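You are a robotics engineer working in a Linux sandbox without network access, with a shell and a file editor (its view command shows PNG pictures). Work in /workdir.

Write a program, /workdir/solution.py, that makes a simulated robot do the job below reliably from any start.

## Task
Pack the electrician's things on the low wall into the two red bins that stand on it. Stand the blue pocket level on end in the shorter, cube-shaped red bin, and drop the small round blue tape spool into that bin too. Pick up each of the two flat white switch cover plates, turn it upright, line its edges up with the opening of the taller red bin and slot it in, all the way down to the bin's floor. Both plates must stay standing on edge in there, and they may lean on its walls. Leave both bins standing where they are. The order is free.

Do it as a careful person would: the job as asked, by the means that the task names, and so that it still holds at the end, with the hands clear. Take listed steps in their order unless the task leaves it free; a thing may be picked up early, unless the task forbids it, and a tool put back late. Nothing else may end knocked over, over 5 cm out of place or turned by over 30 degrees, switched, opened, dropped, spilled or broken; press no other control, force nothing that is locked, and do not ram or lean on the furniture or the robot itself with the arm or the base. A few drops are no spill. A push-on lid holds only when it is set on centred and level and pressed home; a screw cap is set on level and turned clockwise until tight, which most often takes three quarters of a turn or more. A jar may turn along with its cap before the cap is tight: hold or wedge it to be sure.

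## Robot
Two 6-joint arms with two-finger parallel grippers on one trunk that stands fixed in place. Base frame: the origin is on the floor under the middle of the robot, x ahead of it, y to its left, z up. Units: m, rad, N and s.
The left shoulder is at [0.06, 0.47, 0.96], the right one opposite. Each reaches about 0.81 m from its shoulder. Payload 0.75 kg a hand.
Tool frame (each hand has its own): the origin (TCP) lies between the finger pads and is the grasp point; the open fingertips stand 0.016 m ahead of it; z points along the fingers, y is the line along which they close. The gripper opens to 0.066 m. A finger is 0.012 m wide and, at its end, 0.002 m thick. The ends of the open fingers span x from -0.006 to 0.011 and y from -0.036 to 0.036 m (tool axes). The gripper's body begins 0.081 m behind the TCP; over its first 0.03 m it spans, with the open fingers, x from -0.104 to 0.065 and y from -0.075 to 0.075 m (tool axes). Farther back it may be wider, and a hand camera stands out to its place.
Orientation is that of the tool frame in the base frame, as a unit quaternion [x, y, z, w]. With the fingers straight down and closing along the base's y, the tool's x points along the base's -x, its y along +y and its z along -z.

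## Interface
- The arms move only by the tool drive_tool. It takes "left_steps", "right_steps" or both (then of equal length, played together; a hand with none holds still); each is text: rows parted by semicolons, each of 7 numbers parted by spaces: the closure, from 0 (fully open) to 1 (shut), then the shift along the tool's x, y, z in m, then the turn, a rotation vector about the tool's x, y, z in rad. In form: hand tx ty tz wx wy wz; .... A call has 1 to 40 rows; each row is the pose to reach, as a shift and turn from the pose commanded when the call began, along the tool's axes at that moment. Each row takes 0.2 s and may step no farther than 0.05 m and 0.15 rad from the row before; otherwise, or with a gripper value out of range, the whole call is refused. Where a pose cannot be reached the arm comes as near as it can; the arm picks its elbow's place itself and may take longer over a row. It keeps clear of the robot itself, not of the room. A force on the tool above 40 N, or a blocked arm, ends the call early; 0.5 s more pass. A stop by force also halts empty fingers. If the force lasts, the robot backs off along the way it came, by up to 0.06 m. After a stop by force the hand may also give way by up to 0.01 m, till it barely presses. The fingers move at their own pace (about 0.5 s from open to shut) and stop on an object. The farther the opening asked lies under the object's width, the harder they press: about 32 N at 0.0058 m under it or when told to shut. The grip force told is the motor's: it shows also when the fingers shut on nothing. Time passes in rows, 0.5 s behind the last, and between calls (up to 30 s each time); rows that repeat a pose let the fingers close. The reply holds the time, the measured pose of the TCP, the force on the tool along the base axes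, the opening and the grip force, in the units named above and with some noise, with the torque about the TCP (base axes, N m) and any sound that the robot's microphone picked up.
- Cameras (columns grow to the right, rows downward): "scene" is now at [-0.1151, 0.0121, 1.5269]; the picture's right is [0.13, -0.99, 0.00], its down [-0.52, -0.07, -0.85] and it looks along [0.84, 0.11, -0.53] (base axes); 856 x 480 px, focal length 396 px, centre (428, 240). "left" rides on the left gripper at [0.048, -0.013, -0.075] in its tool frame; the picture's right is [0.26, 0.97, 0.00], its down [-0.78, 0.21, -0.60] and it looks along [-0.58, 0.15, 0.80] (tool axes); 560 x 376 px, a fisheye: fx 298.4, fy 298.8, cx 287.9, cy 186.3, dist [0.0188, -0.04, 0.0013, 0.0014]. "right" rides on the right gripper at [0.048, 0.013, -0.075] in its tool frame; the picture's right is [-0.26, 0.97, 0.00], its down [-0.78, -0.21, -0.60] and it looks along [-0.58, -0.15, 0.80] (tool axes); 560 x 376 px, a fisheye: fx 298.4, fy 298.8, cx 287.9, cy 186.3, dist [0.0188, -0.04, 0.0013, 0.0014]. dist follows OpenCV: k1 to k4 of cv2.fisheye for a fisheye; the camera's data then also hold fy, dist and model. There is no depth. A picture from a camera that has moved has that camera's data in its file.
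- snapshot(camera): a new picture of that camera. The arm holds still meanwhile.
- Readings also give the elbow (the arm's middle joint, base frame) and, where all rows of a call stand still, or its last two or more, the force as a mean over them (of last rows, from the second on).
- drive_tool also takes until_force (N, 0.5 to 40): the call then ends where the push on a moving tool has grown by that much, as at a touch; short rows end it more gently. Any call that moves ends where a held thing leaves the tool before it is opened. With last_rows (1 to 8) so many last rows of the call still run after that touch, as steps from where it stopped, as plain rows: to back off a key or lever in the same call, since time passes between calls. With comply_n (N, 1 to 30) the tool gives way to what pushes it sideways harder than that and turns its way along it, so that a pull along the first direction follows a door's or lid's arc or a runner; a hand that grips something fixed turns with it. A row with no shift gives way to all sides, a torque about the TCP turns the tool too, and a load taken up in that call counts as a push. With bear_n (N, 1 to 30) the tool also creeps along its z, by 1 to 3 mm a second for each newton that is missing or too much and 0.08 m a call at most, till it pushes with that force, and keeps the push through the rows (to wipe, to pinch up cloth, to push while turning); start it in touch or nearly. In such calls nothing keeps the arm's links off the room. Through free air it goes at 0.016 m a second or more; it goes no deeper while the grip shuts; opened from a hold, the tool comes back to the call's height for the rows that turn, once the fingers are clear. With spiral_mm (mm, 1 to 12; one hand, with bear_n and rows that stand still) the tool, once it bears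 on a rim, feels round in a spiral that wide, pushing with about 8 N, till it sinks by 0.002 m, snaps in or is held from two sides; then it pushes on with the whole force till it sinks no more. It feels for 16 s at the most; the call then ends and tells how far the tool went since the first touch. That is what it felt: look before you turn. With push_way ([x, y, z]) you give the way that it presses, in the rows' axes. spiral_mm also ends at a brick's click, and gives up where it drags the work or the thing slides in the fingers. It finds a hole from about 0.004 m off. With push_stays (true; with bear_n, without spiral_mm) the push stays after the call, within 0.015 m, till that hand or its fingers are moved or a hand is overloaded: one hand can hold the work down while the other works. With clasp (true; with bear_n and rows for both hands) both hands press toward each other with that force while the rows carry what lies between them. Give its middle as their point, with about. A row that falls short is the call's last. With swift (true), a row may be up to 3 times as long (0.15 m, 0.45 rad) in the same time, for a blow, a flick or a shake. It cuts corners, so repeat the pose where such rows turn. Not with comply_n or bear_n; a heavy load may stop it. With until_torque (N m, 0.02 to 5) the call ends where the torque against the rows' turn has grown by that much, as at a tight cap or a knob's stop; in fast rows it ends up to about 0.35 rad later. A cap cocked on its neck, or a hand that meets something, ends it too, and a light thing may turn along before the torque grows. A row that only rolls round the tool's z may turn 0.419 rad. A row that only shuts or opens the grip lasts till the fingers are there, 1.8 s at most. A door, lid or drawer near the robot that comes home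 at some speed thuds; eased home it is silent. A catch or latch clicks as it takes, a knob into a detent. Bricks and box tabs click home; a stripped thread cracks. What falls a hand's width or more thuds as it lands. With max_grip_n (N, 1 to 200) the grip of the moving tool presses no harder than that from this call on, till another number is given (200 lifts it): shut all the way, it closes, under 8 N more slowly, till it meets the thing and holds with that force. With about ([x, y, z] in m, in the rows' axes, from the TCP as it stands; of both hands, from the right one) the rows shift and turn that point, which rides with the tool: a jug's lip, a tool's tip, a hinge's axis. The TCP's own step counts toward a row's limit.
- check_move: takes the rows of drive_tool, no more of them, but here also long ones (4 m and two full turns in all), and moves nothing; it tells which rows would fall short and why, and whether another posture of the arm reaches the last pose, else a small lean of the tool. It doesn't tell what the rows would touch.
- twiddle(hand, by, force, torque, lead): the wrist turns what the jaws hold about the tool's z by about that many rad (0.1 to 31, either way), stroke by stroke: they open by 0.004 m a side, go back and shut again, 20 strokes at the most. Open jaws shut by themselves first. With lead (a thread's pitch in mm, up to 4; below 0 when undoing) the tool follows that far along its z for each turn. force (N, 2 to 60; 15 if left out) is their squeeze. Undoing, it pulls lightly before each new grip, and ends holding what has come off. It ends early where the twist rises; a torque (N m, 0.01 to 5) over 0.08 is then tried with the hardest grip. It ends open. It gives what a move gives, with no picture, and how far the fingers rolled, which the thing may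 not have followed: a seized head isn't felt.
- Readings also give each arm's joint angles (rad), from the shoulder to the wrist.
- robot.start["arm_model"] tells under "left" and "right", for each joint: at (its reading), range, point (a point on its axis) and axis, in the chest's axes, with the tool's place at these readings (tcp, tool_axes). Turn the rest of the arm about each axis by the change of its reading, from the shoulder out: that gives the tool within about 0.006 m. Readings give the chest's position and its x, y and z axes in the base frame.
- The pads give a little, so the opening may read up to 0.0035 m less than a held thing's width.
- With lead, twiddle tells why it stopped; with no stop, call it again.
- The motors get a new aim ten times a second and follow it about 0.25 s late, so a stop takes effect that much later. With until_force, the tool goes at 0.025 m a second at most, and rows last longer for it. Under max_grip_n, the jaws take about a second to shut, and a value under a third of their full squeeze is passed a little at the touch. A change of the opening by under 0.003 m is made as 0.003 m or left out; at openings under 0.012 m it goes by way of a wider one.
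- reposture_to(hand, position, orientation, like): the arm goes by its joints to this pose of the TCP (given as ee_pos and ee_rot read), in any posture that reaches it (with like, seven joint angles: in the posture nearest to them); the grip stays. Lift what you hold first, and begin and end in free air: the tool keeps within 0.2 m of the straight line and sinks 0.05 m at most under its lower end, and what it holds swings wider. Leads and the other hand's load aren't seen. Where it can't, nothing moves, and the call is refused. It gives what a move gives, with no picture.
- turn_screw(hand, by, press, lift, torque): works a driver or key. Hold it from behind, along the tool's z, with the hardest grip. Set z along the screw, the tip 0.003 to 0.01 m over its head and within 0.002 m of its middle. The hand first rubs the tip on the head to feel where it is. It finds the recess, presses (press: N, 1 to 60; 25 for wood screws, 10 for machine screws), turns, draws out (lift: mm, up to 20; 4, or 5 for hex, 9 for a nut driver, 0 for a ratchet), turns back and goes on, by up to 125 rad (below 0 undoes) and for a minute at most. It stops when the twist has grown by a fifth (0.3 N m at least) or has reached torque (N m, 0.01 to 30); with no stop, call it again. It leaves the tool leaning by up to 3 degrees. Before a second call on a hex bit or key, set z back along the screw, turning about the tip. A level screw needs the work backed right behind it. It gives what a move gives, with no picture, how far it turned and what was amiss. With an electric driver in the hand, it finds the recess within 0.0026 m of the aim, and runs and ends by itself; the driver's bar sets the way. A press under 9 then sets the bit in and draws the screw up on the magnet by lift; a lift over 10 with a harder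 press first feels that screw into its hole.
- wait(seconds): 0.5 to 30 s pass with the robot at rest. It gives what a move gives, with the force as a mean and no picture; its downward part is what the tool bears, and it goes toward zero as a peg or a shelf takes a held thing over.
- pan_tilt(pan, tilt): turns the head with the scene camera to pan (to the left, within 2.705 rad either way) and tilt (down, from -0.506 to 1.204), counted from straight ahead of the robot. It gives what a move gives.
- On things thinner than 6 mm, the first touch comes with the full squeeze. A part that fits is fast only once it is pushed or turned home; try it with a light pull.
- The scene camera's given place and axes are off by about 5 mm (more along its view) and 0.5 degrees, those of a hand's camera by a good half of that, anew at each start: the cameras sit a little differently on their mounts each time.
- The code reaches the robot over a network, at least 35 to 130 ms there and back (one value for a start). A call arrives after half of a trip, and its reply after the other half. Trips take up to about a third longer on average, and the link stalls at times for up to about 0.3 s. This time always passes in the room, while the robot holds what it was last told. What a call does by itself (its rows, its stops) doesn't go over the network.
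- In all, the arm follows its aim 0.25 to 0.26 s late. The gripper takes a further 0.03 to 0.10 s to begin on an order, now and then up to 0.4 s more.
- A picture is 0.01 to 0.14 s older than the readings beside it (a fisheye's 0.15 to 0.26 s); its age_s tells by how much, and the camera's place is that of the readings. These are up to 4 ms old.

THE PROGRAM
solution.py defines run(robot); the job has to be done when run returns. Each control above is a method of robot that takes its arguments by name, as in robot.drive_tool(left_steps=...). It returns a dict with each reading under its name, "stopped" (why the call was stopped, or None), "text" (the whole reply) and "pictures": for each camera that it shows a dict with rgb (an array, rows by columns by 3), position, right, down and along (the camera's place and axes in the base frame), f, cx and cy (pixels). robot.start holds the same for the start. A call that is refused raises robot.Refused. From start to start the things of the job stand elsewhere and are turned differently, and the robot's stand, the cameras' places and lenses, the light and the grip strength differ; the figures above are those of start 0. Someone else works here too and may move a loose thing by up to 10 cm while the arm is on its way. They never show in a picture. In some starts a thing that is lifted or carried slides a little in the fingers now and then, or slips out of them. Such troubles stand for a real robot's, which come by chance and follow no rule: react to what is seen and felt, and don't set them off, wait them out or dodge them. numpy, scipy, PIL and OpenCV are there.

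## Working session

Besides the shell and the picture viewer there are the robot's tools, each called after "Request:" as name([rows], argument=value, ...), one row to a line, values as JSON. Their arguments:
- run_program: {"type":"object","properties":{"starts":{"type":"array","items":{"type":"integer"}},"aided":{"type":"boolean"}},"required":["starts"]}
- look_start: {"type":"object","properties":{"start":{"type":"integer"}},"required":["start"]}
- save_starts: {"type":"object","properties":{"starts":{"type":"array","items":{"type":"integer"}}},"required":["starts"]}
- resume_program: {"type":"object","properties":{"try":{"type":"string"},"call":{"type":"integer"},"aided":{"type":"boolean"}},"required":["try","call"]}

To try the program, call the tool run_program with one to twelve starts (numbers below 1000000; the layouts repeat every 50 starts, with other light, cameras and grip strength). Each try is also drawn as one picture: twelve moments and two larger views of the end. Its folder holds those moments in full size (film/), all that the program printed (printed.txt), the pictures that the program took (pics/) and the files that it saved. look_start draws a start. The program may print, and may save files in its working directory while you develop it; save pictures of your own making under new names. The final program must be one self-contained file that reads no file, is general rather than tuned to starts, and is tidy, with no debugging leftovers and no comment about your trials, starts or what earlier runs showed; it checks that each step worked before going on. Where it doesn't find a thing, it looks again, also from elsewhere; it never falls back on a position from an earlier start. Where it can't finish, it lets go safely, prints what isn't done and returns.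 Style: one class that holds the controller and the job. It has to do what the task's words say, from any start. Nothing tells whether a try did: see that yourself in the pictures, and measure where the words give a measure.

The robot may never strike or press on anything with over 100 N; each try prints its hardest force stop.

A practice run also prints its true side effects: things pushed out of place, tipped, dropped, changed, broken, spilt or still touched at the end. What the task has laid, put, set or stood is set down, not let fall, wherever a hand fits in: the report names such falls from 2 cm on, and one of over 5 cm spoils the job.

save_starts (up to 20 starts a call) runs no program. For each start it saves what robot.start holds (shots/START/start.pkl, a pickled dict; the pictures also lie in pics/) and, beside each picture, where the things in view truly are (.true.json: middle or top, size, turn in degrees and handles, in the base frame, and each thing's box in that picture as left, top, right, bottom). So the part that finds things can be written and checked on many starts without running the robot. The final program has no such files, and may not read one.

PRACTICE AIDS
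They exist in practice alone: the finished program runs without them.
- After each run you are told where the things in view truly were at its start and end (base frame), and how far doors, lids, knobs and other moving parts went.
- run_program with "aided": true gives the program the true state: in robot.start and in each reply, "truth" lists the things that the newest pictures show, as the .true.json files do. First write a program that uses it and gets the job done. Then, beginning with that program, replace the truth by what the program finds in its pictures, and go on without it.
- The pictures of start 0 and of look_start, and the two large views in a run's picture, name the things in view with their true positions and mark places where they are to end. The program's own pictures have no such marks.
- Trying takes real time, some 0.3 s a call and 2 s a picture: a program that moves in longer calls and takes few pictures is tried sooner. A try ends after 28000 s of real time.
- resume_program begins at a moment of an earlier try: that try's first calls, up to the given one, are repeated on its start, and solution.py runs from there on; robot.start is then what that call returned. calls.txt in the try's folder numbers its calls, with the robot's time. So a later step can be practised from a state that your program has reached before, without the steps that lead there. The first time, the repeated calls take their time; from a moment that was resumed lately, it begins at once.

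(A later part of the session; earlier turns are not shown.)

```bash
cd /workdir/dev; cat p2_ctrl.py | sed -n 1,330p
```

```text
class Packer:
    """The controller and the job."""

    MOUNT = {"scene": slice(0, 6), "left": slice(6, 12), "right": slice(12, 18)}
    JOINTS = {"left": slice(18, 24), "right": slice(24, 30)}
    NAMES = ("wall", "tall bin", "cube bin", "level", "spool", "first plate", "second plate")

    def __init__(self, robot):
        self.robot = robot
        self.reading = robot.start
        self.arms = {hand: self.read_arm(hand) for hand in HANDS}
        self.angles = {hand: self.read_joints(hand) for hand in HANDS}
        self.things = {name: Record(name=name, model=MODELS.get("plate" if "plate" in name else name),
                                    slot=slice(30 + 6 * k, 36 + 6 * k), pose=None, holder=None,
                                    packed=False, done=False, least=0.45, searches=0,
                                    missed=False, was_at=None, lay_at=None, stand=None, inside=None)
                       for k, name in enumerate(self.NAMES)}
        self.wall, self.tall, self.cube, self.level, self.spool, *self.plates = self.things.values()
        spread = [0.005] * 3 + [0.6 * DEG] * 3 + ([0.002, 0.002, 0.004] + [0.35 * DEG] * 3) * 2
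        spread += [angle * DEG for angle in (1, 1, 1.3, 3, 2.5, 3)] * 2 + [0] * 6 * len(self.things)
        self.state = np.zeros(len(spread))
        self.covariance = np.diag(np.square(spread))
        self.gains = {}
        self.span, self.clutter = (0.0, 0.0), []
        self.upset = False

    # ------------------------------------------------------------ the arms' geometry

    def read_arm(self, hand):
        model = self.robot.start["arm_model"][hand]
        shoulder, elbow, wrist = (np.array(model["point"][k]) for k in (1, 3, 5))
        upper, fore = elbow - shoulder, wrist - elbow
        limits, q = np.delete(np.array(model["range"]), 2, 0), np.delete(self.reading[f"{hand}_joint angles"], 2)
        return Record(shoulder=shoulder + np.round(self.reading["chest position"], 3),
                      upper=np.linalg.norm(upper), fore=np.linalg.norm(fore),
                      palm=np.linalg.norm(model["tcp"] - wrist),
                      crook=model["at"][3] - math.acos(unit(upper) @ unit(fore)),
                      sense=model["axis"][0][2], low=limits[:, 0] + 0.02, high=limits[:, 1] - 0.02,
                      aim=None, goal=q, ways=np.zeros(6), trim=np.zeros(6),
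                      gap=FULL_GAP, calibrated_at=q, way_out=[], calibrated=False)

    def read_joints(self, hand):
        """The joint readings, refined by the finer reading of the tool's position."""
        q = np.delete(self.reading[f"{hand}_joint angles"], 2)
        here = self.links(hand, q)[2][:3, 3]
        slope = np.array([self.links(hand, q + 1e-5 * way)[2][:3, 3] - here for way in np.eye(6)]).T * 1e5
        return q + np.linalg.pinv(slope, rcond=0.1) @ (self.reading[f"{hand}_ee_pos"] - here)

    def joints(self, hand):
        return self.angles[hand]

    def links(self, hand, q):
        """Poses of the upper arm, the forearm and the tool."""
        arm = self.arms[hand]
        upper = frame(arm.shoulder, Z * arm.sense * q[0]) @ spin(Y, q[1] + arm.crook)
        fore = upper @ frame(Z * arm.upper, Y * (q[2] - arm.crook))
        wrist = fore @ frame(Z * arm.fore, Z * arm.sense * q[3]) @ spin(Y, q[4])
        return upper, fore, wrist @ frame(Z * arm.palm, Z * arm.sense * q[5])

    def tool_at(self, hand, q, state=None):
        """Where the tool truly is when the joints read q."""
        return self.links(hand, q + (self.state if state is None else state)[self.JOINTS[hand]])[2]

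    def tool(self, hand):
        return self.tool_at(hand, self.joints(hand))

    def postures(self, hand, pose):
        """The joint readings that put the tool at a pose."""
        arm = self.arms[hand]
        wrist = pose[:3, 3] - pose[:3, 2] * arm.palm - arm.shoulder
        cosine = (wrist @ wrist - arm.upper ** 2 - arm.fore ** 2) / (2 * arm.upper * arm.fore)
        if not -0.99 < cosine < math.cos(0.12):
            return []
        bend, heading = math.acos(cosine), heading_of(wrist)
        lean = (math.atan2(math.hypot(wrist[0], wrist[1]), wrist[2])
                - math.atan2(arm.fore * math.sin(bend), arm.upper + arm.fore * cosine))
        rest = (spin(Z, heading) @ spin(Y, lean + bend))[:3, :3].T @ pose[:3, :3]
        found = []
        for flip in (1, -1):
            q = np.array([arm.sense * heading, lean - arm.crook, bend + arm.crook,
                          arm.sense * math.atan2(flip * rest[1, 2], flip * rest[0, 2]),
                          flip * math.acos(max(-1.0, min(1.0, rest[2, 2]))),
                          arm.sense * math.atan2(flip * rest[2, 1], -flip * rest[2, 0])])
            q -= self.state[self.JOINTS[hand]]
            if np.all(q > arm.low) and np.all(q < arm.high):
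                found.append(q)
        return found

    def posture(self, hand, pose, near):
        return min(self.postures(hand, pose), key=lambda q: np.abs(q - near).sum(), default=None)

    def trace(self, hand, poses, start):
        """Joint readings along a path from a posture, or None if the arm can't follow it."""
        path = [start]
        for pose in poses:
            q = self.posture(hand, pose, path[-1])
            if q is None or np.abs(q - path[-1]).max() > 0.7:
                return None
            path.append(q)
        return path[1:]

    def entry(self, hand, poses):
        """The easiest posture from which the arm can follow a path, with its cost, or None."""
        arm, path = self.arms[hand], subdivided(poses, 0.025, 0.2)
        traces = [self.trace(hand, path, q) for q in self.postures(hand, poses[0])]
        entries = [Record(q=trace[0], cost=max(self.strain(hand, q) for q in trace)) for trace in traces
                   if trace and all(q[2] > arm.crook + 0.3 and self.leeway(hand, q) > 0.05 for q in trace)]
        return min(entries, key=lambda entry: entry.cost, default=None)

    def leeway(self, hand, q):
        """How far the joints are from the ends of their ranges."""
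        return min(np.min(q - self.arms[hand].low), np.min(self.arms[hand].high - q))

    def strain(self, hand, q):
        """A cost for postures that are twisted, stretched or near the wrist's dead point."""
        return (0.0004 * abs(q[3]) + 0.0001 * abs(q[5]) + 0.01 * max(0, 0.3 - abs(q[4]))
                + 0.01 * max(0, 0.5 - q[2] + self.arms[hand].crook) + 0.01 * max(0, 0.29 - self.leeway(hand, q)))

    # ------------------------------------------------------------ what stands in the way

    def place(self, thing):
        return self.tool(thing.holder) @ thing.pose if thing.holder else thing.pose

    def held(self, hand):
        return next((thing for thing in self.things.values() if thing.holder == hand), None)

    def obstacles(self, *but, wall=True):
        bodies = [placed(thing.model.body, thing.pose) for thing in self.things.values()
                  if thing.pose is not None and not thing.holder and thing is not self.wall
                  and not any(thing is other for other in but)]
        if wall:
            bodies.append(placed(WALL, self.wall.pose))
        return joined(bodies + self.clutter)

    def fence_off(self):
        """Keeps the hands away from whatever stands on the wall beyond the job's things."""
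        for thing in self.things.values():
            if thing.model and thing.pose is not None and not thing.holder:
                along = placed(thing.model.body, thing.pose).points[:, 1]
                self.span = min(self.span[0], along.min()), max(self.span[1], along.max())
        near = self.wall.pose[0, 3]
        self.clutter = [solid(box((near - 0.01, end + side * start, WALL_TOP),
                                  (near + WALL_WIDTH + 0.01, end + side * 0.5, WALL_TOP + height)), 0.015)
                        for side, end in zip((-1, 1), self.span) for start, height in ((0.006, 0.075), (0.13, 0.35))]

    # ------------------------------------------------------------ moving

    def lag(self, hand, q, ways):
        """How far the joints come to rest beyond their aim, by weight and by friction."""
        upper, fore, tool = self.links(hand, q)
        out = unit(np.cross(upper[:3, 1], Z))
        wrist = tool[:3, 3] - tool[:3, 2] * self.arms[hand].palm
        elbow_out, wrist_out, tool_out = ((point - upper[:3, 3]) @ out for point in (fore[:3, 3], wrist, tool[:3, 3]))
        at_shoulder = 0.010 * elbow_out + 0.022 * wrist_out + 0.018 * tool_out + 0.005
        at_elbow = 0.008 * (wrist_out + tool_out - 2 * elbow_out)
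        sag = np.array([0, at_shoulder, at_elbow, 0, 0.02 * (tool_out - wrist_out), 0])
        return sag - ways * np.array([0.002, 0.68 * at_shoulder, 0.005, 0.003, 0.004, 0.005])

    def aim_for(self, hand, q):
        """The joint aims that bring the arm from its last goal to q."""
        arm = self.arms[hand]
        arm.ways = np.where(np.abs(q - arm.goal) > 0.001, np.sign(q - arm.goal), arm.ways)
        arm.goal = q
        return q + arm.trim - self.lag(hand, q, arm.ways)

    def order(self, control, **arguments):
        reply = getattr(self.robot, control)(**arguments)
        if "left_ee_pos" in reply:
            self.reading = reply
            self.angles = {hand: self.read_joints(hand) for hand in HANDS}
        return reply

    def drive(self, hand, aims, **options):
        """Sends tool poses as rows, with the opening last asked for."""
        arm = self.arms[hand]
        aims = subdivided([arm.aim] + aims, 0.045, 0.14)[1:]
        for k in range(0, len(aims), 40):
            steps = [inverse(arm.aim) @ aim for aim in aims[k:k + 40]]
            rows = [[1 - arm.gap / FULL_GAP, *step[:3, 3], *turn_of(step)] for step in steps]
            text = "; ".join(" ".join(f"{value:.5f}" for value in row) for row in rows)
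            reply = self.order("drive_tool", **{f"{hand}_steps": text}, **options)
            arm.aim = arm.aim @ steps[-1]
            if reply["stopped"]:
                self.lose_aim(hand)
                raise Setback(f"the {hand} arm was stopped: {reply['stopped']}")

    def lose_aim(self, hand):
        """After a stop the arm aims at about where it is."""
        arm = self.arms[hand]
        arm.goal, arm.ways, arm.trim = self.joints(hand), np.zeros(6), np.zeros(6)
        arm.aim = self.links(hand, arm.goal - self.lag(hand, arm.goal, arm.ways))[2]

    def follow(self, hand, poses, speed=0.08):
        """Moves the tool along straight lines through the poses."""
        arm = self.arms[hand]
        path = subdivided([self.tool_at(hand, arm.goal)] + poses, speed * 0.2, speed * 1.2)[1:]
        postures = self.trace(hand, path, arm.goal)
        if postures is None:
            raise Setback(f"a path is out of the {hand} arm's reach")
        aims = [self.links(hand, self.aim_for(hand, q))[2] for q in postures]
        self.drive(hand, aims + aims[-1:])

    def settle(self, hand, tolerance=0.002):
        """Corrects the aim till the readings are at the goal."""
        arm = self.arms[hand]
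        for _ in range(3):
            q = self.joints(hand)
            distance, angle = apart(self.tool_at(hand, q), self.tool_at(hand, arm.goal))
            if distance < tolerance and angle < 8 * tolerance:
                return
            short = np.where(np.abs(arm.goal - q) > 0.002, arm.goal - q, 0)
            onward = short * arm.ways >= 0
            arm.trim = np.clip(arm.trim + np.where(onward, 0.8, 0.4) * short, -0.02, 0.02)
            arm.ways = np.where(onward | (np.abs(short) < 0.004), arm.ways, -arm.ways)
            self.drive(hand, [self.links(hand, self.aim_for(hand, arm.goal))[2]] * 2)

    def set_gap(self, hand, gap, **options):
        arm = self.arms[hand]
        arm.gap = gap
        self.drive(hand, [arm.aim] * 3, **options)

    def swing(self, hand, q, stride=0.9):
        """Moves by the joints, in stretches short enough to stay on the planned path."""
        arm = self.arms[hand]
        start = arm.goal
        count = max(1, math.ceil(np.max(np.abs(q - start) * [1, 1, 1, 0.7, 1, 0.4]) / stride))
        arm.trim = np.zeros(6)
        for k in range(1, count + 1):
            reached, stop = arm.goal, start + (q - start) * k / count
            aim = self.aim_for(hand, stop)
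            pose = self.links(hand, aim)[2]
            try:
                reply = self.order("reposture_to", hand=hand, position=pose[:3, 3].tolist(),
                                   orientation=Rotation.from_matrix(pose[:3, :3]).as_quat().tolist(),
                                   like=np.insert(aim, 2, 0).tolist())
            except self.robot.Refused as refusal:
                arm.goal = reached
                if stride < 0.15:
                    raise Setback(f"the {hand} arm refused a move: {refusal}") from None
                self.swing(hand, stop, stride / 2.5)
                continue
            arm.aim = pose
            if reply["stopped"]:
                self.lose_aim(hand)
                raise Setback(f"the {hand} arm was stopped: {reply['stopped']}")

    def hops(self, hand, start, goal, point):
        """Ways from start to goal that keep a point of the tool, as seen from above, on the line between."""
        arm = self.arms[hand]

        def spot(q):
            return carried(self.tool_at(hand, q), point)

        def bent(q, target):
            for _ in range(5):
                slope = np.array([spot(q + 1e-4 * way) - spot(q) for way in np.eye(6)[:3]]).T * 1e4
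                q = q + np.r_[np.clip(np.linalg.pinv(slope, rcond=0.05) @ (target - spot(q)), -0.3, 0.3), 0, 0, 0]
                q = np.clip(q, np.maximum(arm.low, [-9, -9, arm.crook + 0.3, -9, -9, -9]), arm.high)
            return q

        a, b, found = spot(start), spot(goal), []
        shares = np.linspace(0, 1, max(5, math.ceil(np.abs(goal - start).max() / 0.6) + 2))[1:-1]
        for up, (sets_off, arrives) in itertools.product((0, 0.03, 0.06, 0.1), ((0, 1), (0.3, 1), (0.2, 0.75))):
            targets = [a + (b - a) * [s, ramp(s, sets_off, arrives), s ** 0.5] + Z * up * math.sin(math.pi * s) ** 0.5
                       for s in shares]
            found.append((0.05 * up, [bent(start + (goal - start) * s, target) for s, target in zip(shares, targets)]))
        return found

    def route(self, hand, start, goal):
        """Postures from start to goal between which the hand and its load stay clear."""
        obstacles, load = self.obstacles(), self.held(hand)
        model = hand_model(hand, round(max(self.arms[hand].gap, self.reading[f"{hand}_finger_gap"]) * 1000))
        if load:
            model = joined([model, placed(load.model.body, load.pose)])

        def room_at(q):
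            return clearance(placed(model, self.tool_at(hand, q)), obstacles, 0.04)

        def detours(q):
            shifts = ((0, 0.05), (0, 0.1), (0, 0.16), (0.06, 0.03), (0.06, 0.1), (0.13, 0.06), (0.2, 0.15))
            moved = [(back, up, self.posture(hand, frame((-back, 0, up)) @ self.tool_at(hand, q), q))
                     for back, up in shifts]
            return [(0.02 * up + 0.04 * back, via) for back, up, via in moved if via is not None]

        @lru_cache(maxsize=None)
        def stretch(a, b):
            a, b = np.array(a), np.array(b)
            count = math.ceil(np.abs(b - a) @ [0.6, 0.6, 0.5, 0.2, 0.3, 0.12] / 0.04) + 2
            return min(room_at(q) for q in np.linspace(a, b, count))

        def rate(vias, _):
            stops = [tuple(q) for q in (start, *vias, goal)]
            return Record(stops=[*vias, goal], clearance=min(map(stretch, stops, stops[1:])))

        first, middle, last = detours(start), detours((start + goal) / 2), detours(goal)
        candidates = [(0, [])] + [(cost, [via]) for cost, via in first + middle + last]
        candidates += [(a + b, [one, two]) for (a, one), (b, two) in itertools.product(first, last)]
        if load and np.abs(goal - start).max() > 0.25:
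            candidates = [(cost + 0.012, vias) for cost, vias in candidates] + self.hops(hand, start, goal, load.pose[:3, 3])
        enough = min(0.035, room_at(start), room_at(goal))
        best = best_of(candidates, rate, enough, min(0.012, enough - 0.004))
        if not best:
            raise Setback(f"no clear way for the {hand} arm")
        return best.stops

    def travel(self, hand, q):
        for stop in self.route(hand, self.arms[hand].goal, q):
            self.swing(hand, stop)

    def parking(self, hand):
        y = self.arms[hand].shoulder[1]
        return self.postures(hand, frame((0.27, y + math.copysign(0.08, y), 1.16)) @ pointing(0, 0))[0]

    # ------------------------------------------------------------ the filter

    def put(self, thing, pose, spread, holder=None):
        """Starts a thing's estimate afresh, in the base frame or in that of the hand that holds it."""
        thing.pose, thing.holder = pose, holder
        self.covariance[thing.slot] = self.covariance[:, thing.slot] = 0
        self.blur(thing.slot, spread)

    def blur(self, slot, spread):
        self.covariance[slot, slot] += np.diag(np.square(spread))

    def doubt(self, thing, shift, turn):
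        """Allows that a thing on the wall has slid and turned."""
        self.blur(thing.slot, [shift, shift, 0, 0, 0, turn])

    @staticmethod
    def corrected(thing, state):
```

```bash
cd /workdir/dev; cat p2_ctrl.py | sed -n 331,610p
```

```text
        """A thing's pose with its part of a state; held things turn about the grip."""
        error = state[thing.slot]
        pivot = np.zeros(3) if thing.holder else thing.pose[:3, 3]
        return frame(pivot + error[:3], error[3:]) @ frame(-pivot) @ thing.pose

    def poses_in(self, view, state):
        """The camera's pose and the things' poses that a state stands for."""
        tools = {hand: self.tool_at(hand, view.joints[hand], state) for hand in HANDS}
        mount = state[self.MOUNT[view.camera]]
        camera = tools.get(view.camera, np.eye(4)) @ view.mount @ frame(mount[:3], mount[3:])
        return [camera] + [tools.get(thing.holder, np.eye(4)) @ self.corrected(thing, state)
                           for thing in self.things.values() if thing.pose is not None]

    def take(self, camera):
        """A new picture, in colours set by the wall's wood, with the robot's own parts masked."""
        self.order("wait", seconds=0.5)
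        picture = self.order("snapshot", camera=camera)["pictures"][camera]
        told = frame(picture["position"])
        told[:3, :3] = Rotation.from_matrix(np.array([picture[k] for k in ("right", "down", "along")]).T).as_matrix()
        joints = {hand: self.joints(hand) for hand in HANDS}
        lens = Record(focal=np.array([picture["f"], picture.get("fy", picture["f"])]),
                      centre=np.array([picture["cx"], picture["cy"]]) - 0.5, dist=picture.get("dist"))
        mount = told if camera == "scene" else inverse(self.links(camera, joints[camera])[2]) @ told
        view = Record(camera=camera, lens=lens, mount=mount, joints=joints, image=picture["rgb"].astype(np.float32))
        pose = self.poses_in(view, self.state)[0]
        height, width = view.image.shape[:2]
        grid = np.dstack(np.meshgrid(np.arange(1.5, width, 4), np.arange(1.5, height, 4)))
        rays = rays_of(lens, pose, grid.reshape(-1, 2))
        covered = np.zeros(len(rays), bool)
        for hand in HANDS:
            upper, fore, tool = self.links(hand, joints[hand] + self.state[self.JOINTS[hand]])
            parts = [placed(fingers_model(round(self.reading[f"{hand}_finger_gap"] * 1000)), tool)]
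            if hand != camera:
                parts += [placed(palm_model(hand), tool), placed(LINK, fore), placed(LINK, upper)]
            covered |= np.isfinite(first_hit(joined(parts), pose[:3, 3], rays, 0.003 if hand == camera else 0.005))
        if lens.dist is not None:
            covered |= rays @ pose[:3, 2] < math.cos(1.0)
        view.free = cv2.resize(1 - covered.reshape(grid.shape[:2]).astype(np.float32), (width, height))
        if self.wall.pose is not None:
            self.balance(view, pose)
        return view

    def balance(self, view, camera):
        along = camera[1, 3] * (view.camera != "scene") + np.linspace(-0.35, 0.35, 100)
        spots = carried(self.wall.pose, np.array([[x, y, 0] for x in (0.035, 0.06, 0.085) for y in along]))
        pixels = project(view.lens, camera, spots)[None]
        rgb = sampled(view.image, pixels)[sampled(view.free, pixels) > 0.99] + 1
        wood = rgb[(rgb[:, 0] > 1.25 * rgb[:, 2]) & (rgb[:, 0] < 1.45 * rgb[:, 1]) & (rgb[:, 1] > 25)]
        if len(wood) > 40 and camera[2, 3] > WALL_TOP + 0.08:
            self.gains[view.camera] = WOOD / np.median(wood, axis=0)
        view.image *= np.asarray(self.gains.get(view.camera, 1), np.float32)

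    def outline(self, view, camera, thing, pose, others):
        """The points of a thing's outline that the picture should show, with pixels and normals."""
        eye = camera[:3, 3]
        if thing is self.wall:
            edge = inverse(pose) @ [*eye, 1]
            along = edge[1] + np.tan(np.linspace(-1.2, 1.2, 80)) * math.hypot(edge[0], edge[2])
            points = carried(pose, np.outer(along[(np.abs(along) < 0.7) & (edge[0] < -0.012) & (edge[2] > 0)], Y))
            ways, inward = np.tile(Y, (len(points), 1)), X + Z
        else:
            parts = [silhouette(eye, carried(pose, skin), view.lens.focal[0]) for skin in skins_in(view, thing.model)]
            if len(parts) == 2:
                for k, (points, ways) in enumerate(list(parts)):
                    alone = np.isinf(first_hit(placed(thing.model.hulls[1 - k], pose), eye, unit(points - eye), 0.0004))
                    parts[k] = points[alone], ways[alone]
            points, ways = (np.vstack(part) for part in zip(*parts))
            inward = pose[:3, 3] - points
        pixels = project(view.lens, camera, points)
        normals = unit(project(view.lens, camera, points + ways * 1e-4) - pixels)[:, ::-1] * [1, -1]
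        normals *= -np.sign(np.sum(normals * (project(view.lens, camera, points + inward * 1e-3) - pixels), 1))[:, None]
        shown = (points - eye) @ camera[:3, 2] > 0.02
        if thing.model is MODELS["plate"] and not thing.holder:
            shown &= unit(eye - pose[:3, 3])[2] > 0.35
        if shown.any():
            shown &= sampled(view.free, pixels[:, None] + normals[:, None] * [[-3], [3]]).min(1) > 0.99
            for body in others:
                hit = first_hit(body, eye, unit(points - eye), 0.001)
                shown &= hit > np.linalg.norm(points - eye, axis=1) - 0.004
        return points[shown], pixels[shown], normals[shown]

    def fit(self, view, only=None):
        """Fits the outlines to a picture; gives the new state and how well each thing matches."""
        known = [thing for thing in self.things.values() if thing.pose is not None]
        values, vectors = np.linalg.eigh(self.covariance)
        root = (vectors * np.sqrt(np.maximum(values, 0)))[:, values > 1e-12]
        before = np.array(self.poses_in(view, self.state))
        steps = [np.array(self.poses_in(view, self.state + 1e-3 * way)) @ np.linalg.inv(before) for way in root.T]
        twists = np.array([np.column_stack([s[:, :3, 3], s[:, [2, 0, 1], [1, 2, 0]]]) for s in steps]).T * 1e3
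        amounts, dropped = np.zeros(root.shape[1]), set()
        for stage, widest in enumerate((45, 30, 20, 12, 7, 4, 3, 3)):
            camera, *poses = self.poses_in(view, self.state + root @ amounts)
            bodies = [thing.model and placed(thing.model.body, pose) for thing, pose in zip(known, poses)]
            if camera[2, 3] < WALL_TOP + 0.01:
                bodies[0] = placed(WALL, poses[0])
            slopes, misses, weights, noises, reaches, report = [], [], [], [], [], {}
            for k, (thing, pose) in enumerate(zip(known, poses)):
                if not any(thing is other for other in only) if only else thing.packed and thing is not self.level:
                    continue
                others = [body for j, body in enumerate(bodies) if j != k and body
                          and (j * k == 0 or apart(pose, poses[j])[0] < 0.4)]
                points, pixels, normals = self.outline(view, camera, thing, pose, others)
                report[thing.name] = Record(match=0.0, worst=0.0, shown=0, pixels=pixels, found=pixels[:0])
                if len(points) < 4:
                    continue
                pull = np.column_stack([np.sum((project(view.lens, camera, points + 1e-5 * axis) - pixels) * normals, 1)
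                                        for axis in (X, Y, Z)]) * 1e5
                slope = np.hstack([pull, np.cross(points, pull)]) @ (twists[:, k + 1] - twists[:, 0])
                reach = round(np.clip(2.5 * np.linalg.norm(slope, axis=1).max() + 2, 3, widest))
                miss, plain, lit = find_edges(view, pixels, normals, thing.model.colour if thing.model else "wall", reach)
                noise = np.hypot(0.45, 0.0005 * np.linalg.norm(pull, axis=1))
                good = plain > 0.3
                report[thing.name] = verdict(good * np.exp(-0.5 * (miss / (1.5 * noise)) ** 2), lit | good, unit(pull) @ pose[:3, :2])
                report[thing.name].pixels, report[thing.name].found = pixels, (pixels + normals * miss[:, None])[good]
                if stage == 6 and report[thing.name].match < 0.3:
                    dropped.add(thing.name)
                if thing.name not in dropped:
                    slopes.append(slope[good])
                    misses.append(miss[good] + slope[good] @ amounts)
                    weights.append(plain[good] * min(0.35, 16 / len(points)))
                    noises.append(noise[good])
                    reaches.append(np.full(good.sum(), reach))
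            information = np.eye(len(amounts))
            if not slopes:
                amounts = 0 * amounts
                break
            slope, miss, weight, noise, reach = map(np.concatenate, (slopes, misses, weights, noises, reaches))
            for narrowing in (2, 4, 6, 8):
                scale = np.maximum(reach / narrowing, noise)
                trust = weight / scale ** 2 / (1 + ((miss - slope @ amounts) / (2 * scale)) ** 2) ** 2
                information = np.eye(len(amounts)) + slope.T @ (slope * trust[:, None])
                amounts = np.linalg.solve(information, slope.T @ (trust * miss))
        return Record(state=self.state + root @ amounts, covariance=root @ np.linalg.solve(information, root.T),
                      report=report, surprise=amounts @ amounts)

    def absorb(self, view):
        """Takes what a picture tells into the filter."""
        for hand, arm in self.arms.items():
            moved = min(1.0, np.abs(view.joints[hand] - arm.calibrated_at).max())
            self.blur(self.JOINTS[hand], np.array([0.05, 0.08, 0.1, 0.2, 0.2, 0.2]) * DEG * math.sqrt(moved))
            arm.calibrated_at = view.joints[hand]
        result = self.fit(view)
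        self.state, self.covariance = result.state, result.covariance
        for thing in (thing for thing in self.things.values() if thing.pose is not None):
            thing.pose = self.corrected(thing, self.state)
            self.state[thing.slot] = 0
            if thing.packed and thing is not self.level and self.tall.pose is not None:
                thing.pose = self.tall.pose @ thing.inside
            elif thing is not self.wall and not thing.holder:
                self.doubt(thing, 0.0003, 0.2 * DEG)
        return view

    def sight_fingers(self, hand):
        """Finds how a hand's camera sits on its mount, from where it shows the open fingers."""
        view, slot = self.take(hand), self.MOUNT[hand]
        view.free[:] = 1
        points, ways = [], []
        for side, k in itertools.product((-1, 1), (0, 2, 3)):
            a, b = (FINGER_OUTLINE[k:k + 2] + Y * self.reading[f"{hand}_finger_gap"] / 2) * [1, side, 1]
            points += list(np.linspace(a, b, 12)[1:-1])
            ways += [side * unit(a - b)] * 10
        points, ways = np.array(points), np.array(ways)

        def pixels_at(error, shift=0.0):
            return project(view.lens, view.mount @ frame(error[:3], error[3:]), points + shift * ways)

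        error, prior = np.zeros(6), np.linalg.inv(self.covariance[slot, slot])
        for reach in (25, 20, 12, 8, 5, 3):
            pixels = pixels_at(error)
            normals = unit(pixels_at(error, 1e-4) - pixels)[:, ::-1] * [1, -1]
            miss, plain, _ = find_edges(view, pixels, normals, "dark", reach)
            slope = np.array([np.sum((pixels_at(error + 1e-6 * way) - pixels) * normals, 1) for way in np.eye(6)]).T * 1e6
            miss += slope @ error
            for scale in (reach, reach / 3, reach / 5):
                trust = 0.2 * (plain > 0.2) / scale ** 2 / (1 + ((miss - slope @ error) / scale) ** 2) ** 2
                information = prior + slope.T @ (slope * trust[:, None])
                error = np.linalg.solve(information, slope.T @ (trust * miss))
        if np.mean((plain > 0.2) & (np.abs(miss - slope @ error) < 1)) > 0.7:
            self.state[slot], self.covariance[slot, slot] = error, np.linalg.inv(information)

    def look(self, camera):
        return self.absorb(self.take(camera))

    def trial(self, view, thing, pose, spread):
        """Starts a thing afresh at a pose; tells how well the picture bears that out, and the pose fitted."""
        self.put(thing, pose, spread, thing.holder)
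        result = self.fit(view, [thing])
        seen = result.report[thing.name]
        seen.score = seen.match * seen.shown / (seen.shown + 10) - 0.002 * result.surprise
        seen.pose = self.corrected(thing, result.state)
        return seen

    def choose(self, view, thing, poses, spread):
        """Starts a thing afresh at whichever of some poses the picture bears out best."""
        best = max((self.trial(view, thing, pose, spread) for pose in poses), key=lambda trial: trial.score)
        self.put(thing, best.pose, spread, thing.holder)
        return best

    # ------------------------------------------------------------ finding things

    def find_wall(self, view):
        """The wall's near edge, where its white face meets its darker top."""
        camera = self.poses_in(view, self.state)[0]
        xs, ys = np.arange(0.35, 0.8, 0.002), np.linspace(-0.4, 0.4, 81)
        spots = np.array([[x, y, WALL_TOP] for x in xs for y in ys])
        bright = np.median(sampled(view.image, project(view.lens, camera, spots).reshape(len(xs), -1, 2)).sum(-1), 1)
        edge = xs[np.argmin(gaussian_filter1d(bright, 1.5, order=1))]
        self.put(self.wall, frame((edge, 0, WALL_TOP)), [0.008, 0, 0, 0, 0, 0])
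        self.balance(view, camera)

    def sightings(self, view, model):
        """Poses on the wall at which a model covers a blot of its colour, best first."""
        camera = self.poses_in(view, self.state)[0]
        likely = likeness(model.colour, view.image)
        if model.colour == "pale":
            likely *= ramp(view.image.sum(-1), 270, 360)
        middle, height = self.wall.pose[0, 3] + WALL_WIDTH / 2, WALL_TOP + model.size[2] / 2
        yaws = [0] if model is MODELS["spool"] else np.arange(0, 90 if model is MODELS["cube bin"] else 180, 10) * DEG
        found = []
        for y, yaw in itertools.product(np.arange(-0.75, 0.76, 0.05), yaws):
            pose = frame((middle, y, height), Z * yaw)
            sight = carried(inverse(camera), pose[:3, 3])
            if unit(sight)[2] < 0.65:
                continue
            outline = project(view.lens, camera, carried(pose, np.vstack(skins_in(view, model))))
            scores, shifts = blot_match(likely, outline, 22 if view.camera == "scene" else 50)
            if scores.max() < 0.4:
                continue
            rays = rays_of(view.lens, camera, project(view.lens, camera, pose[None, :3, 3]) + shifts)
            spots = camera[:3, 3] + rays * (height - camera[2, 3]) / rays[:, 2:]
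            scores[(np.abs(spots[:, 0] - middle) > WALL_WIDTH / 2) | (np.abs(spots[:, 1] - y) > 0.028)] = 0
            k = np.argmax(scores)
            score = scores[k]
            if model.colour == "pale":
                slot = carried(frame(spots[k], Z * yaw), np.outer([-0.007, 0, 0.007], X))
                score += 0.15 * (1 - sampled(likely, project(view.lens, camera, slot)[None]).mean()) - 0.1
            if score > 0.4:
                found.append((score, frame(spots[k], Z * yaw)))
        return sorted(found, key=lambda pair: -pair[0])

    def offers(self, view, thing, spread):
        """A thing's likeliest places in a picture, each with a score."""
        spots, found = [], []
        for score, pose in self.sightings(view, thing.model):
            if len(spots) < 5 and all(apart(pose, other)[0] > 0.025 for _, other in spots):
                spots.append((score, pose))
        spots += [(0.4, other.was_at) for other in self.loose() if other.model is thing.model and other.was_at is not None]
        for (score, pose), turn in itertools.product(spots, (0, 90 * DEG) if thing is self.tall else (0,)):
            trial = self.trial(view, thing, pose @ spin(Z, turn), spread)
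            if trial.score > (0.35 if score > 0.4 else 0.5):
                found.append((trial.score + score, trial.pose))
        thing.pose = None
        return found

    def taken(self, thing, pose):
        """Whether a place belongs to another thing that looks like this one."""
        body = placed(thing.model.body, pose)
        return any(apart(pose, other.pose)[0] < {"red": 0.08, "pale": 0.06, "blue": 0.03}[thing.model.colour]
                   or thing.model.colour == "blue" and clearance(body, placed(other.model.body, other.pose)) < -0.004
                   for other in self.things.values()
                   if other.model and other.model.colour == thing.model.colour and other.pose is not None
                   and not other.holder)

    def find(self, view, wanted):
        """Finds things anew in a picture; gives those that aren't there."""
        spread = [0.007, 0.005, 0, 0, 0, 5 * DEG]
        for thing in wanted:
            thing.pose = thing.holder = None
        for colour in ("red", "blue", "pale"):
            group = [thing for thing in wanted if thing.model.colour == colour]
            kinds = {id(thing.model): thing for thing in group}
            offers = {kind: self.offers(view, thing, spread) for kind, thing in kinds.items()}
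            ranked = [(*offer, thing) for thing in group for offer in offers[id(thing.model)]]
            for _, pose, thing in sorted(ranked, key=lambda offer: -offer[0]):
                if thing.pose is None and not self.taken(thing, pose):
                    self.put(thing, pose, spread)
        self.absorb(view)
        return [thing for thing in wanted if thing.pose is None]
```

```bash
cd /workdir/dev; cat p3_job.py
```

```text
    # ------------------------------------------------------------ planning

    def passage(self, hand, poses, gap, obstacles, needed, **notes):
        """Rates a path of the hand by its clearance and by the strain of the arm."""
        if not all(self.postures(hand, pose) for pose in poses):
            return None
        space = room(hand_model(hand, round(gap * 1000)), poses[::-1], obstacles, needed)
        entry = space > needed and self.entry(hand, poses)
        return entry and Record(hand=hand, poses=poses, gap=gap, clearance=space, q=entry.q, cost=entry.cost, **notes)

    def viewpoint(self, hand, target, slant, distance, swerve=0):
        """A posture whose camera looks down at a point from about that slant and distance."""
        obstacles, heading = self.obstacles(), heading_of(target - self.arms[hand].shoulder)
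        model = hand_model(hand, round(FULL_GAP * 1000))

        def rate(choice, needed):
            turned, slanted, roll, away = choice
            pose = (frame(target) @ pointing(heading + turned * DEG, slanted * DEG, roll * DEG)
                    @ frame(-Z * away, Y * 25 * DEG) @ frame(-CAMERA))
            entry = self.entry(hand, [pose])
            return entry and Record(q=entry.q, cost=entry.cost, clearance=room(model, [pose], obstacles, limit=0.05))

        best = best_of(choices(costs((swerve - 25, swerve, swerve + 25), 0.0002, swerve),
                               costs(range(slant, slant + 50, 8), 0.0005, slant),
                               costs((0, -90, 90, -150, 150), 0.00001),
                               costs((distance - 0.03, distance, distance + 0.04), 0.1, distance)), rate, 0.05, 0.02)
        if not best:
            raise Setback(f"the {hand} hand finds no place to look from")
        return best.q

    def toward(self, hand, pose):
        """The level direction from a shoulder to a pose."""
        return unit((pose[:3, 3] - self.arms[hand].shoulder) * [1, 1, 0])

    def stand_off(self, hand, pose, shift):
        """A shifted tool pose that leans toward the robot as far as the arm's reach needs."""
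        back, arm = np.cross(self.toward(hand, pose), Z), self.arms[hand]
        for lean in range(0, 21, 4):
            moved = frame(pose[:3, 3] + shift, back * lean * DEG) @ frame(-pose[:3, 3]) @ pose
            if np.linalg.norm(moved[:3, 3] - moved[:3, 2] * arm.palm - arm.shoulder) < 0.965 * (arm.upper + arm.fore):
                break
        return moved

    def plan_standing(self, hand, grip):
        """How to lower the level, held like this, into a far corner of the cube bin."""
        obstacles, (length, width, thick) = self.obstacles(self.level), self.level.model.size
        floor = self.cube.pose @ frame(Z * (BIN_FLOOR - self.cube.model.size[2] / 2))
        half = self.cube.model.size[0] / 2 - 0.005 - BIN_WALL - 0.005
        corners = {corner: 0.004 * (1 - unit(floor[:3, :2] @ corner) @ self.toward(hand, self.cube.pose))
                   for corner in itertools.product((-1, 1), repeat=2)}

        def rate(choice, needed):
            corner, turn = choice
            foot = np.abs(spin(Z, turn * DEG)[:2, :2]) @ [width / 2, thick / 2]
            stand = frame((*(corner * (half - foot)), length / 2 + BIN_FLOOR - self.cube.model.size[2] / 2)) @ hanging(turn * DEG)
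            path = [frame(Z * height) @ stand for height in (0.11, 0.07, 0.03, 0)]
            poses = [self.cube.pose @ pose @ inverse(grip) for pose in path]
            return self.passage(hand, poses + [poses[-1] @ frame(-Z * 0.06)], width + 0.02, obstacles, needed, path=path)

        return best_of(choices(corners, {turn: 0.003 * (turn % 90 > 0) for turn in range(0, 360, 30)}), rate, 0.012, 0.003)

    def plan_level(self, hand):
        """A grip across the level, toward the end that will be its top."""
        obstacles = self.obstacles(self.level, wall=False)
        wall = placed(WALL, frame(-Z * 0.008) @ self.wall.pose)
        obstacles, standing = joined([obstacles, wall]), {}

        def rate(choice, needed):
            end, cant, up, tilt, roll = choice
            hold = frame((-up, 0, 0.0002 * abs(cant) - 0.003)) @ pointing(0, tilt * DEG, roll * DEG) @ frame(-FINGERTIP)
            canted = spin(Z, end * DEG) @ spin(X, cant * DEG)
            grasp = self.level.pose @ canted @ hold
            pick = self.passage(hand, [self.stand_off(hand, grasp, -0.06 * grasp[:3, 2]), grasp], FULL_GAP, obstacles,
                                needed, end=spin(Z, end * DEG), hold=spin(X, cant * DEG) @ hold)
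            if pick and choice[2:] not in standing:
                standing[choice[2:]] = self.plan_standing(hand, inverse(hold))
            if pick and standing[choice[2:]]:
                pick.cost += 0.012 - standing[choice[2:]].score
                return pick
            return None

        return best_of(choices({0: 0, 180: 0}, costs((0, -6, 6, -12, 12), 0.0003),
                               costs((0.015, 0.025, 0.035, 0.045, 0.06), 0.1, 0.025),
                               costs((0, 15, 30, 45), 0.00005, 30), {0: 0, 180: 0.003}), rate, 0.012, 0.003)

    def plan_spool(self, hand, lying, least=0.003):
        """A grip across the middle of the spool's upper flange, with the spool lying at a pose."""
        wall = placed(WALL, frame(-Z * 0.009) @ self.wall.pose)
        obstacles = joined([self.obstacles(self.spool, wall=False), wall])
        heading = heading_of(lying[:3, 3] - self.arms[hand].shoulder)

        def rate(choice, needed):
            swerve, tilt = choice
            grasp = (frame(lying[:3, 3] - Z * 0.001, Z * (heading + swerve * DEG))
                     @ frame(X * 0.007 * math.tan(tilt * DEG)) @ pointing(0, tilt * DEG) @ frame(-FINGERTIP))
            return self.passage(hand, [self.stand_off(hand, grasp, -0.05 * grasp[:3, 2]), grasp], FULL_GAP, obstacles, needed,
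                                end=np.eye(4), hold=inverse(lying) @ grasp)

        return best_of(choices(costs(range(-75, 76, 15), 0.00003), costs((0, 10, 20, 30, 38, 45), 0.00008, 10)),
                       rate, 0.01, least)

    def plan_laying(self, hand, insets, alongs, for_other=False):
        """How to lay the load flat on the wall, at the best of some places; if asked, within the other hand's reach."""
        load, things = self.held(hand), self.obstacles(wall=False)
        obstacles = joined([things, placed(WALL, frame(-Z * 0.009) @ self.wall.pose)])
        gap = min(FULL_GAP, self.reading[f"{hand}_finger_gap"] + 0.025)

        def rate(choice, needed):
            inset, along, swerve = choice
            spot = (self.wall.pose[0, 3] + inset, along, WALL_TOP + load.model.size[2] / 2)
            lying = frame(spot, Z * swerve * DEG) @ frame(turn=turn_of(load.lay_at))
            down = lying @ inverse(load.pose)
            poses = [self.stand_off(hand, down, Z * 0.04), down, self.stand_off(hand, down, -0.045 * down[:3, 2])]
            plan = self.passage(hand, poses, gap, obstacles, needed,
                                path=[inverse(self.wall.pose) @ pose @ load.pose for pose in poses[:2]])
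            pickup = plan and (self.plan_spool(other_hand(hand), frame(spot), needed) if for_other else plan)
            if pickup:
                plan.clearance = min(plan.clearance, pickup.clearance, room(load.model.body, [lying], things))
                plan.cost += pickup.cost
            return pickup and plan

        return best_of(choices(insets, alongs, costs(range(-45, 46, 15), 0.00002)), rate, 0.008, 0.002)

    def plan_drop(self, hand):
        """How to bring the spool as far down into the cube bin as the fingers fit, beside the level."""
        obstacles, grip = self.obstacles(), self.spool.pose
        held_tilt = math.acos(min(1.0, abs(grip[2, 2]))) / DEG
        rim = self.cube.pose[:3, 3] + Z * self.cube.model.size[2] / 2
        away = unit((rim - self.level.pose[:3, 3]) * [1, 1, 0]) if self.level.packed else np.zeros(3)
        heading = heading_of(self.toward(hand, self.cube.pose))

        def rate(choice, needed):
            swerve, tilt, aside, depth = choice
            spot = rim + away * aside - Z * depth
            turn = pointing(heading + swerve * DEG, tilt * DEG)
            poses = [frame(spot + Z * up - turn[:3, :3] @ grip[:3, 3]) @ turn for up in (depth + 0.035, 0.015, 0)]
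            plan = self.passage(hand, poses, 0.06, obstacles, needed, path=[inverse(self.cube.pose) @ pose @ grip for pose in poses])
            if plan:
                fall = [frame(spot), frame((*spot[:2], WALL_TOP + 0.03))]
                plan.clearance = min(plan.clearance, room(self.spool.model.body, fall, obstacles) + 0.002)
            return plan

        return best_of(choices(costs(range(-60, 61, 15), 0.00001), costs((0, 10, 20, 30, 40), 0.00004, held_tilt),
                               costs((0.004, 0.009, 0.014, 0.019), 0.05, 0.014),
                               costs((0.03, 0.022, 0.014, 0.006, -0.002, -0.012), 0.15, 0.03)), rate, 0.006, 0.002)

    @staticmethod
    def plate_hold(angle):
        """The tool on a plate's end, turned by an angle in its plane, with the camera looking along the plate."""
        tip = (0.015 - MODELS["plate"].size[0] / 2, min(0.024, 0.00055 * angle), 0)
        return frame(tip) @ pointing(angle * DEG, math.pi / 2, math.pi / 2) @ frame(-FINGERTIP)

    def slotted(self, turn, aside, lean, height=0.0, along=0.0):
        """A plate on edge in the tall bin, in the bin's frame: turned, set aside, leaning and raised."""
        foot = frame(Z * (BIN_FLOOR - self.tall.model.size[2] / 2), Z * turn) @ frame((along, aside, 0), -X * lean)
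        return foot @ frame(Z * (height + MODELS["plate"].size[0] / 2)) @ hanging(0)

    def plan_slotting(self, hand, plate, holds):
        """How to lower a plate into the tall bin, for the best of some holds (each with its cost).

        The plate is let go leaning to one side, so that it comes to rest on that wall and leaves
        room for the other. Its foot would skid if it stood far from that wall, or askew.
        On the way in it may lean toward the robot, as far as the reach needs.
        """
        tall, length = self.tall, plate.model.size[0]
        depth = tall.model.size[2] - BIN_FLOOR
        back = tall.pose[:3, :3].T @ np.cross(self.toward(hand, tall.pose), Z)
        obstacles, walls = self.obstacles(plate), placed(tall.model.body, tall.pose)
        first = next((other for other in self.plates if other.packed), None)
        taken = [placed(solid(first.model.skins[0] * [1, 1.3, 1]), first.pose)] if first else []
        landing = 0.03 if first and slant_of(first.pose) > 30 * DEG else 0.009

        def tipped(stand, height, tip):
            pose = frame(Z * 0.035 * math.sin(tip)) @ self.slotted(*stand, height)
            pivot = carried(pose, X * (length - np.clip(depth - height, 0, length)) / 2)
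            return frame(pivot, back * tip) @ frame(-pivot) @ pose

        def plate_room(pose):
            """The room round the plate; deep in the bin the tapered walls and the first plate may guide it."""
            body = placed(plate.model.body, tall.pose @ pose)
            guided = 0.0035 * ramp(pose[2, 3], 0.06, 0.01)
            return min([clearance(body, walls, 0.02) + guided] + [clearance(body, other, 0.02) + 0.0025 for other in taken])

        def way_in(hold, stand, drop, tip, needed):
            heights = [depth + 0.014, *np.linspace(depth - 0.012, drop, 5)]
            path = [tipped(stand, height, tip * DEG * min(1.0, (height - drop) / (depth - drop)) ** 1.7) for height in heights]
            plan = self.passage(hand, [tall.pose @ pose @ hold for pose in path], 0.013, obstacles, needed,
                                path=path, hold=hold, stand=stand, choice=(np.round(stand, 3), drop, tip))
            if plan:
                plan.clearance = min(plan.clearance, *map(plate_room, path[:-1]))
                plan.cost += tip * 0.00003
            return plan

        @lru_cache(maxsize=None)
        def foot_room(stand):
            return plate_room(self.slotted(*stand, landing))

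        def rate(choice, needed):
            (turn, aside, side), k, lean, drop = choice
            hold, plans = holds[k][1], []
            stands = [(turn, aside - side * step, side * lean * DEG) for step in ((0,) if first else (0.009, 0))]
            for stand in stands:
                last = tall.pose @ self.slotted(*stand, drop) @ hold
                space = foot_room(stand) > needed and self.postures(hand, last) and room(hand_model(hand, 13), [last], obstacles)
                if not space or space <= needed:
                    return None
            for stand in stands:
                plans.append(best_of([(tip * 0.00003, tip) for tip in (0, 8, 16, 24, 32)],
                                     partial(way_in, hold, stand, drop), 0.005, needed))
                if not plans[-1]:
                    return None
            plans[-1].clearance = min([plan.clearance for plan in plans] + [foot_room(stand) for stand in stands])
            return plans[-1]

        asides = {0.004: 0.0003, 0.002: 0, 0: 0.0008, -0.002: 0.003}
        if first:
            asides = {aside: -0.2 * aside + 0.5 * max(0, -0.011 - aside) for aside in np.arange(-0.034, 0.013, 0.002)}
        places = {}
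        for quarters, side, aside in itertools.product(range(4), (-1, 1), asides):
            turn, narrow = quarters * math.pi / 2, quarters % 2
            foot = side * (aside + narrow * (tall.model.size[0] - tall.model.size[1]) / 2)
            if foot_room((turn, foot, side * 5 * DEG)) > 0.0015:
                places[turn, foot, side] = asides[aside] + 0.005 * narrow
        drops = {0.001: 0, 0.006: 0.0004, 0.011: 0.001, 0.016: 0.002, 0.023: 0.005, 0.03: 0.007, 0.038: 0.01}
        return best_of(choices(places, {k: cost for k, (cost, _) in enumerate(holds)},
                               {5: 0.0008, 6.5: 0.0002, 8: 0, 12: 0.0004, 16: 0.0008},
                               {drop: cost for drop, cost in drops.items() if drop > landing - 0.01}), rate, 0.005, 0.0015)

    def plan_pickup(self, hand, plate, lying, hold, needed=0.004):
        """How to pinch a plate, lying at a pose, by an end that stands out over the wall's edge."""
        obstacles, plans = self.obstacles(plate), []
        for end in (spin(Z, 0), spin(Z, math.pi), spin(X, math.pi), spin(Y, math.pi)):
            grasp = frame(Z * 0.001) @ lying @ end @ hold
            if grasp[0, 2] > 0.4 and grasp[0, 3] < self.wall.pose[0, 3]:
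                before = grasp @ frame(-Z * 0.045)
                plans.append(self.passage(hand, [frame(Z * 0.04) @ before, before, grasp], 0.036, obstacles, needed,
                                          end=end, hold=hold))
        return max(filter(None, plans), key=lambda plan: min(plan.clearance, 0.008) - plan.cost, default=None)

    def plan_stroke(self, hand, plate, start, finish, needed=0.002):
        """How to set both fingertips on a plate to slide it from one pose to another."""
        obstacles, turn = self.obstacles(plate, wall=False), apart(start, finish)[1]
        half = plate.model.size / 2

        def rate(choice, needed):
            skew, gap, along, flip, tilt = choice
            touch = frame((along, 0, half[2]), Z * (skew + flip) * DEG)
            if np.any(np.abs(carried(touch, np.outer((-gap / 2, gap / 2), Y))[:, :2]) > half[:2] - 0.009):
                return None
            hold = touch @ pointing(0, tilt * DEG) @ frame(-FINGERTIP - X * 0.005 * (tilt > 0))
            poses = [between(start, finish, share) @ hold for share in (0, 0.5, 1)]
            above = [self.stand_off(hand, pose, Z * 0.04) for pose in poses[::2]]
            return self.passage(hand, [above[0], *poses, above[1]], gap, obstacles, needed, hold=hold)

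        return best_of(choices(costs((90, 70, 110, 50, 130, 25, 155, 0), 0.00002, 90), {FULL_GAP: 0, 0.044: 0.001 + 0.004 * turn},
                               costs((0, -0.012, 0.012, -0.025, 0.025), 0.1), {0: 0, 180: 0},
                               costs((0, 15, 30, 42), 0.00005)), rate, 0.01, needed)

    def plan_sliding(self, hand, plate, hold):
        """The first of the strokes that bring a plate to where it can be pinched."""
        obstacles, start = self.obstacles(plate, wall=False), plate.pose
        yaw, (x, y, z) = heading_of(start[:3, 0]), start[:3, 3]
        cramped = min(0.0, clearance(placed(plate.model.body, start), obstacles) - 0.005)

        @lru_cache(maxsize=None)
        def pickup(inset, shift, heading):
            return self.plan_pickup(hand, plate, frame((self.wall.pose[0, 3] + inset, y + shift, z), Z * heading * DEG), hold)

        @lru_cache(maxsize=None)
        def stroke(a, b):
            return self.plan_stroke(hand, plate, frame((*a[:2], z), Z * a[2]), frame((*b[:2], z), Z * b[2]))

        def rate(choice, needed):
            inset, shift, heading, way, shift_first = choice
            turn = wrapped(heading * DEG - yaw, math.pi)
            turn -= way * math.copysign(math.pi, turn)
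            goal = np.array([self.wall.pose[0, 3] + inset, y + shift, yaw + turn])
            stops = [np.array([x, y, yaw])] + [np.array([(x + goal[0]) / 2, y + shift, yaw])] * shift_first
            stops += list(np.linspace(stops[-1], goal, math.ceil(abs(turn) / (42 * DEG) + 1e-6) + 1)[1:])
            poses = [frame((*stop[:2], z), Z * stop[2]) for stop in stops]
            plan = pickup(inset, shift, heading)
            if not plan or plan.clearance <= needed:
                return None
            sweep = room(plate.model.body, subdivided(poses, 0.012, 0.15)[1:], obstacles, limit=0.01)
            space = min(plan.clearance, 0.0075 + (sweep - cramped / 2) / 2)
            strokes = []
            for a, b in zip(stops, stops[1:]):
                strokes.append(space > needed and stroke(tuple(a.round(4)), tuple(b.round(4))))
                if not strokes[-1]:
                    return None
                space = min(space, strokes[-1].clearance)
            return Record(**{**vars(strokes[0]), "clearance": space, "cost": plan.cost}, finish=poses[1])

        candidates = choices({0.026: 0, 0.022: 0.0007, 0.018: 0.002}, costs((0, -0.008, 0.008, -0.016, 0.016, -0.03, 0.03, -0.05, 0.05), 0.03),
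                             {heading: 0 for heading in range(-50, 51, 10)}, {0: 0, 1: 0}, {0: 0, 1: 0.001})
        turns = {(heading, way): abs(way * math.pi - abs(wrapped(heading * DEG - yaw, math.pi)))
                 for heading in range(-50, 51, 10) for way in (0, 1)}
        return best_of([(cost + 0.0015 * turns[choice[2:4]], choice) for cost, choice in candidates], rate, 0.01, 0.003)
```

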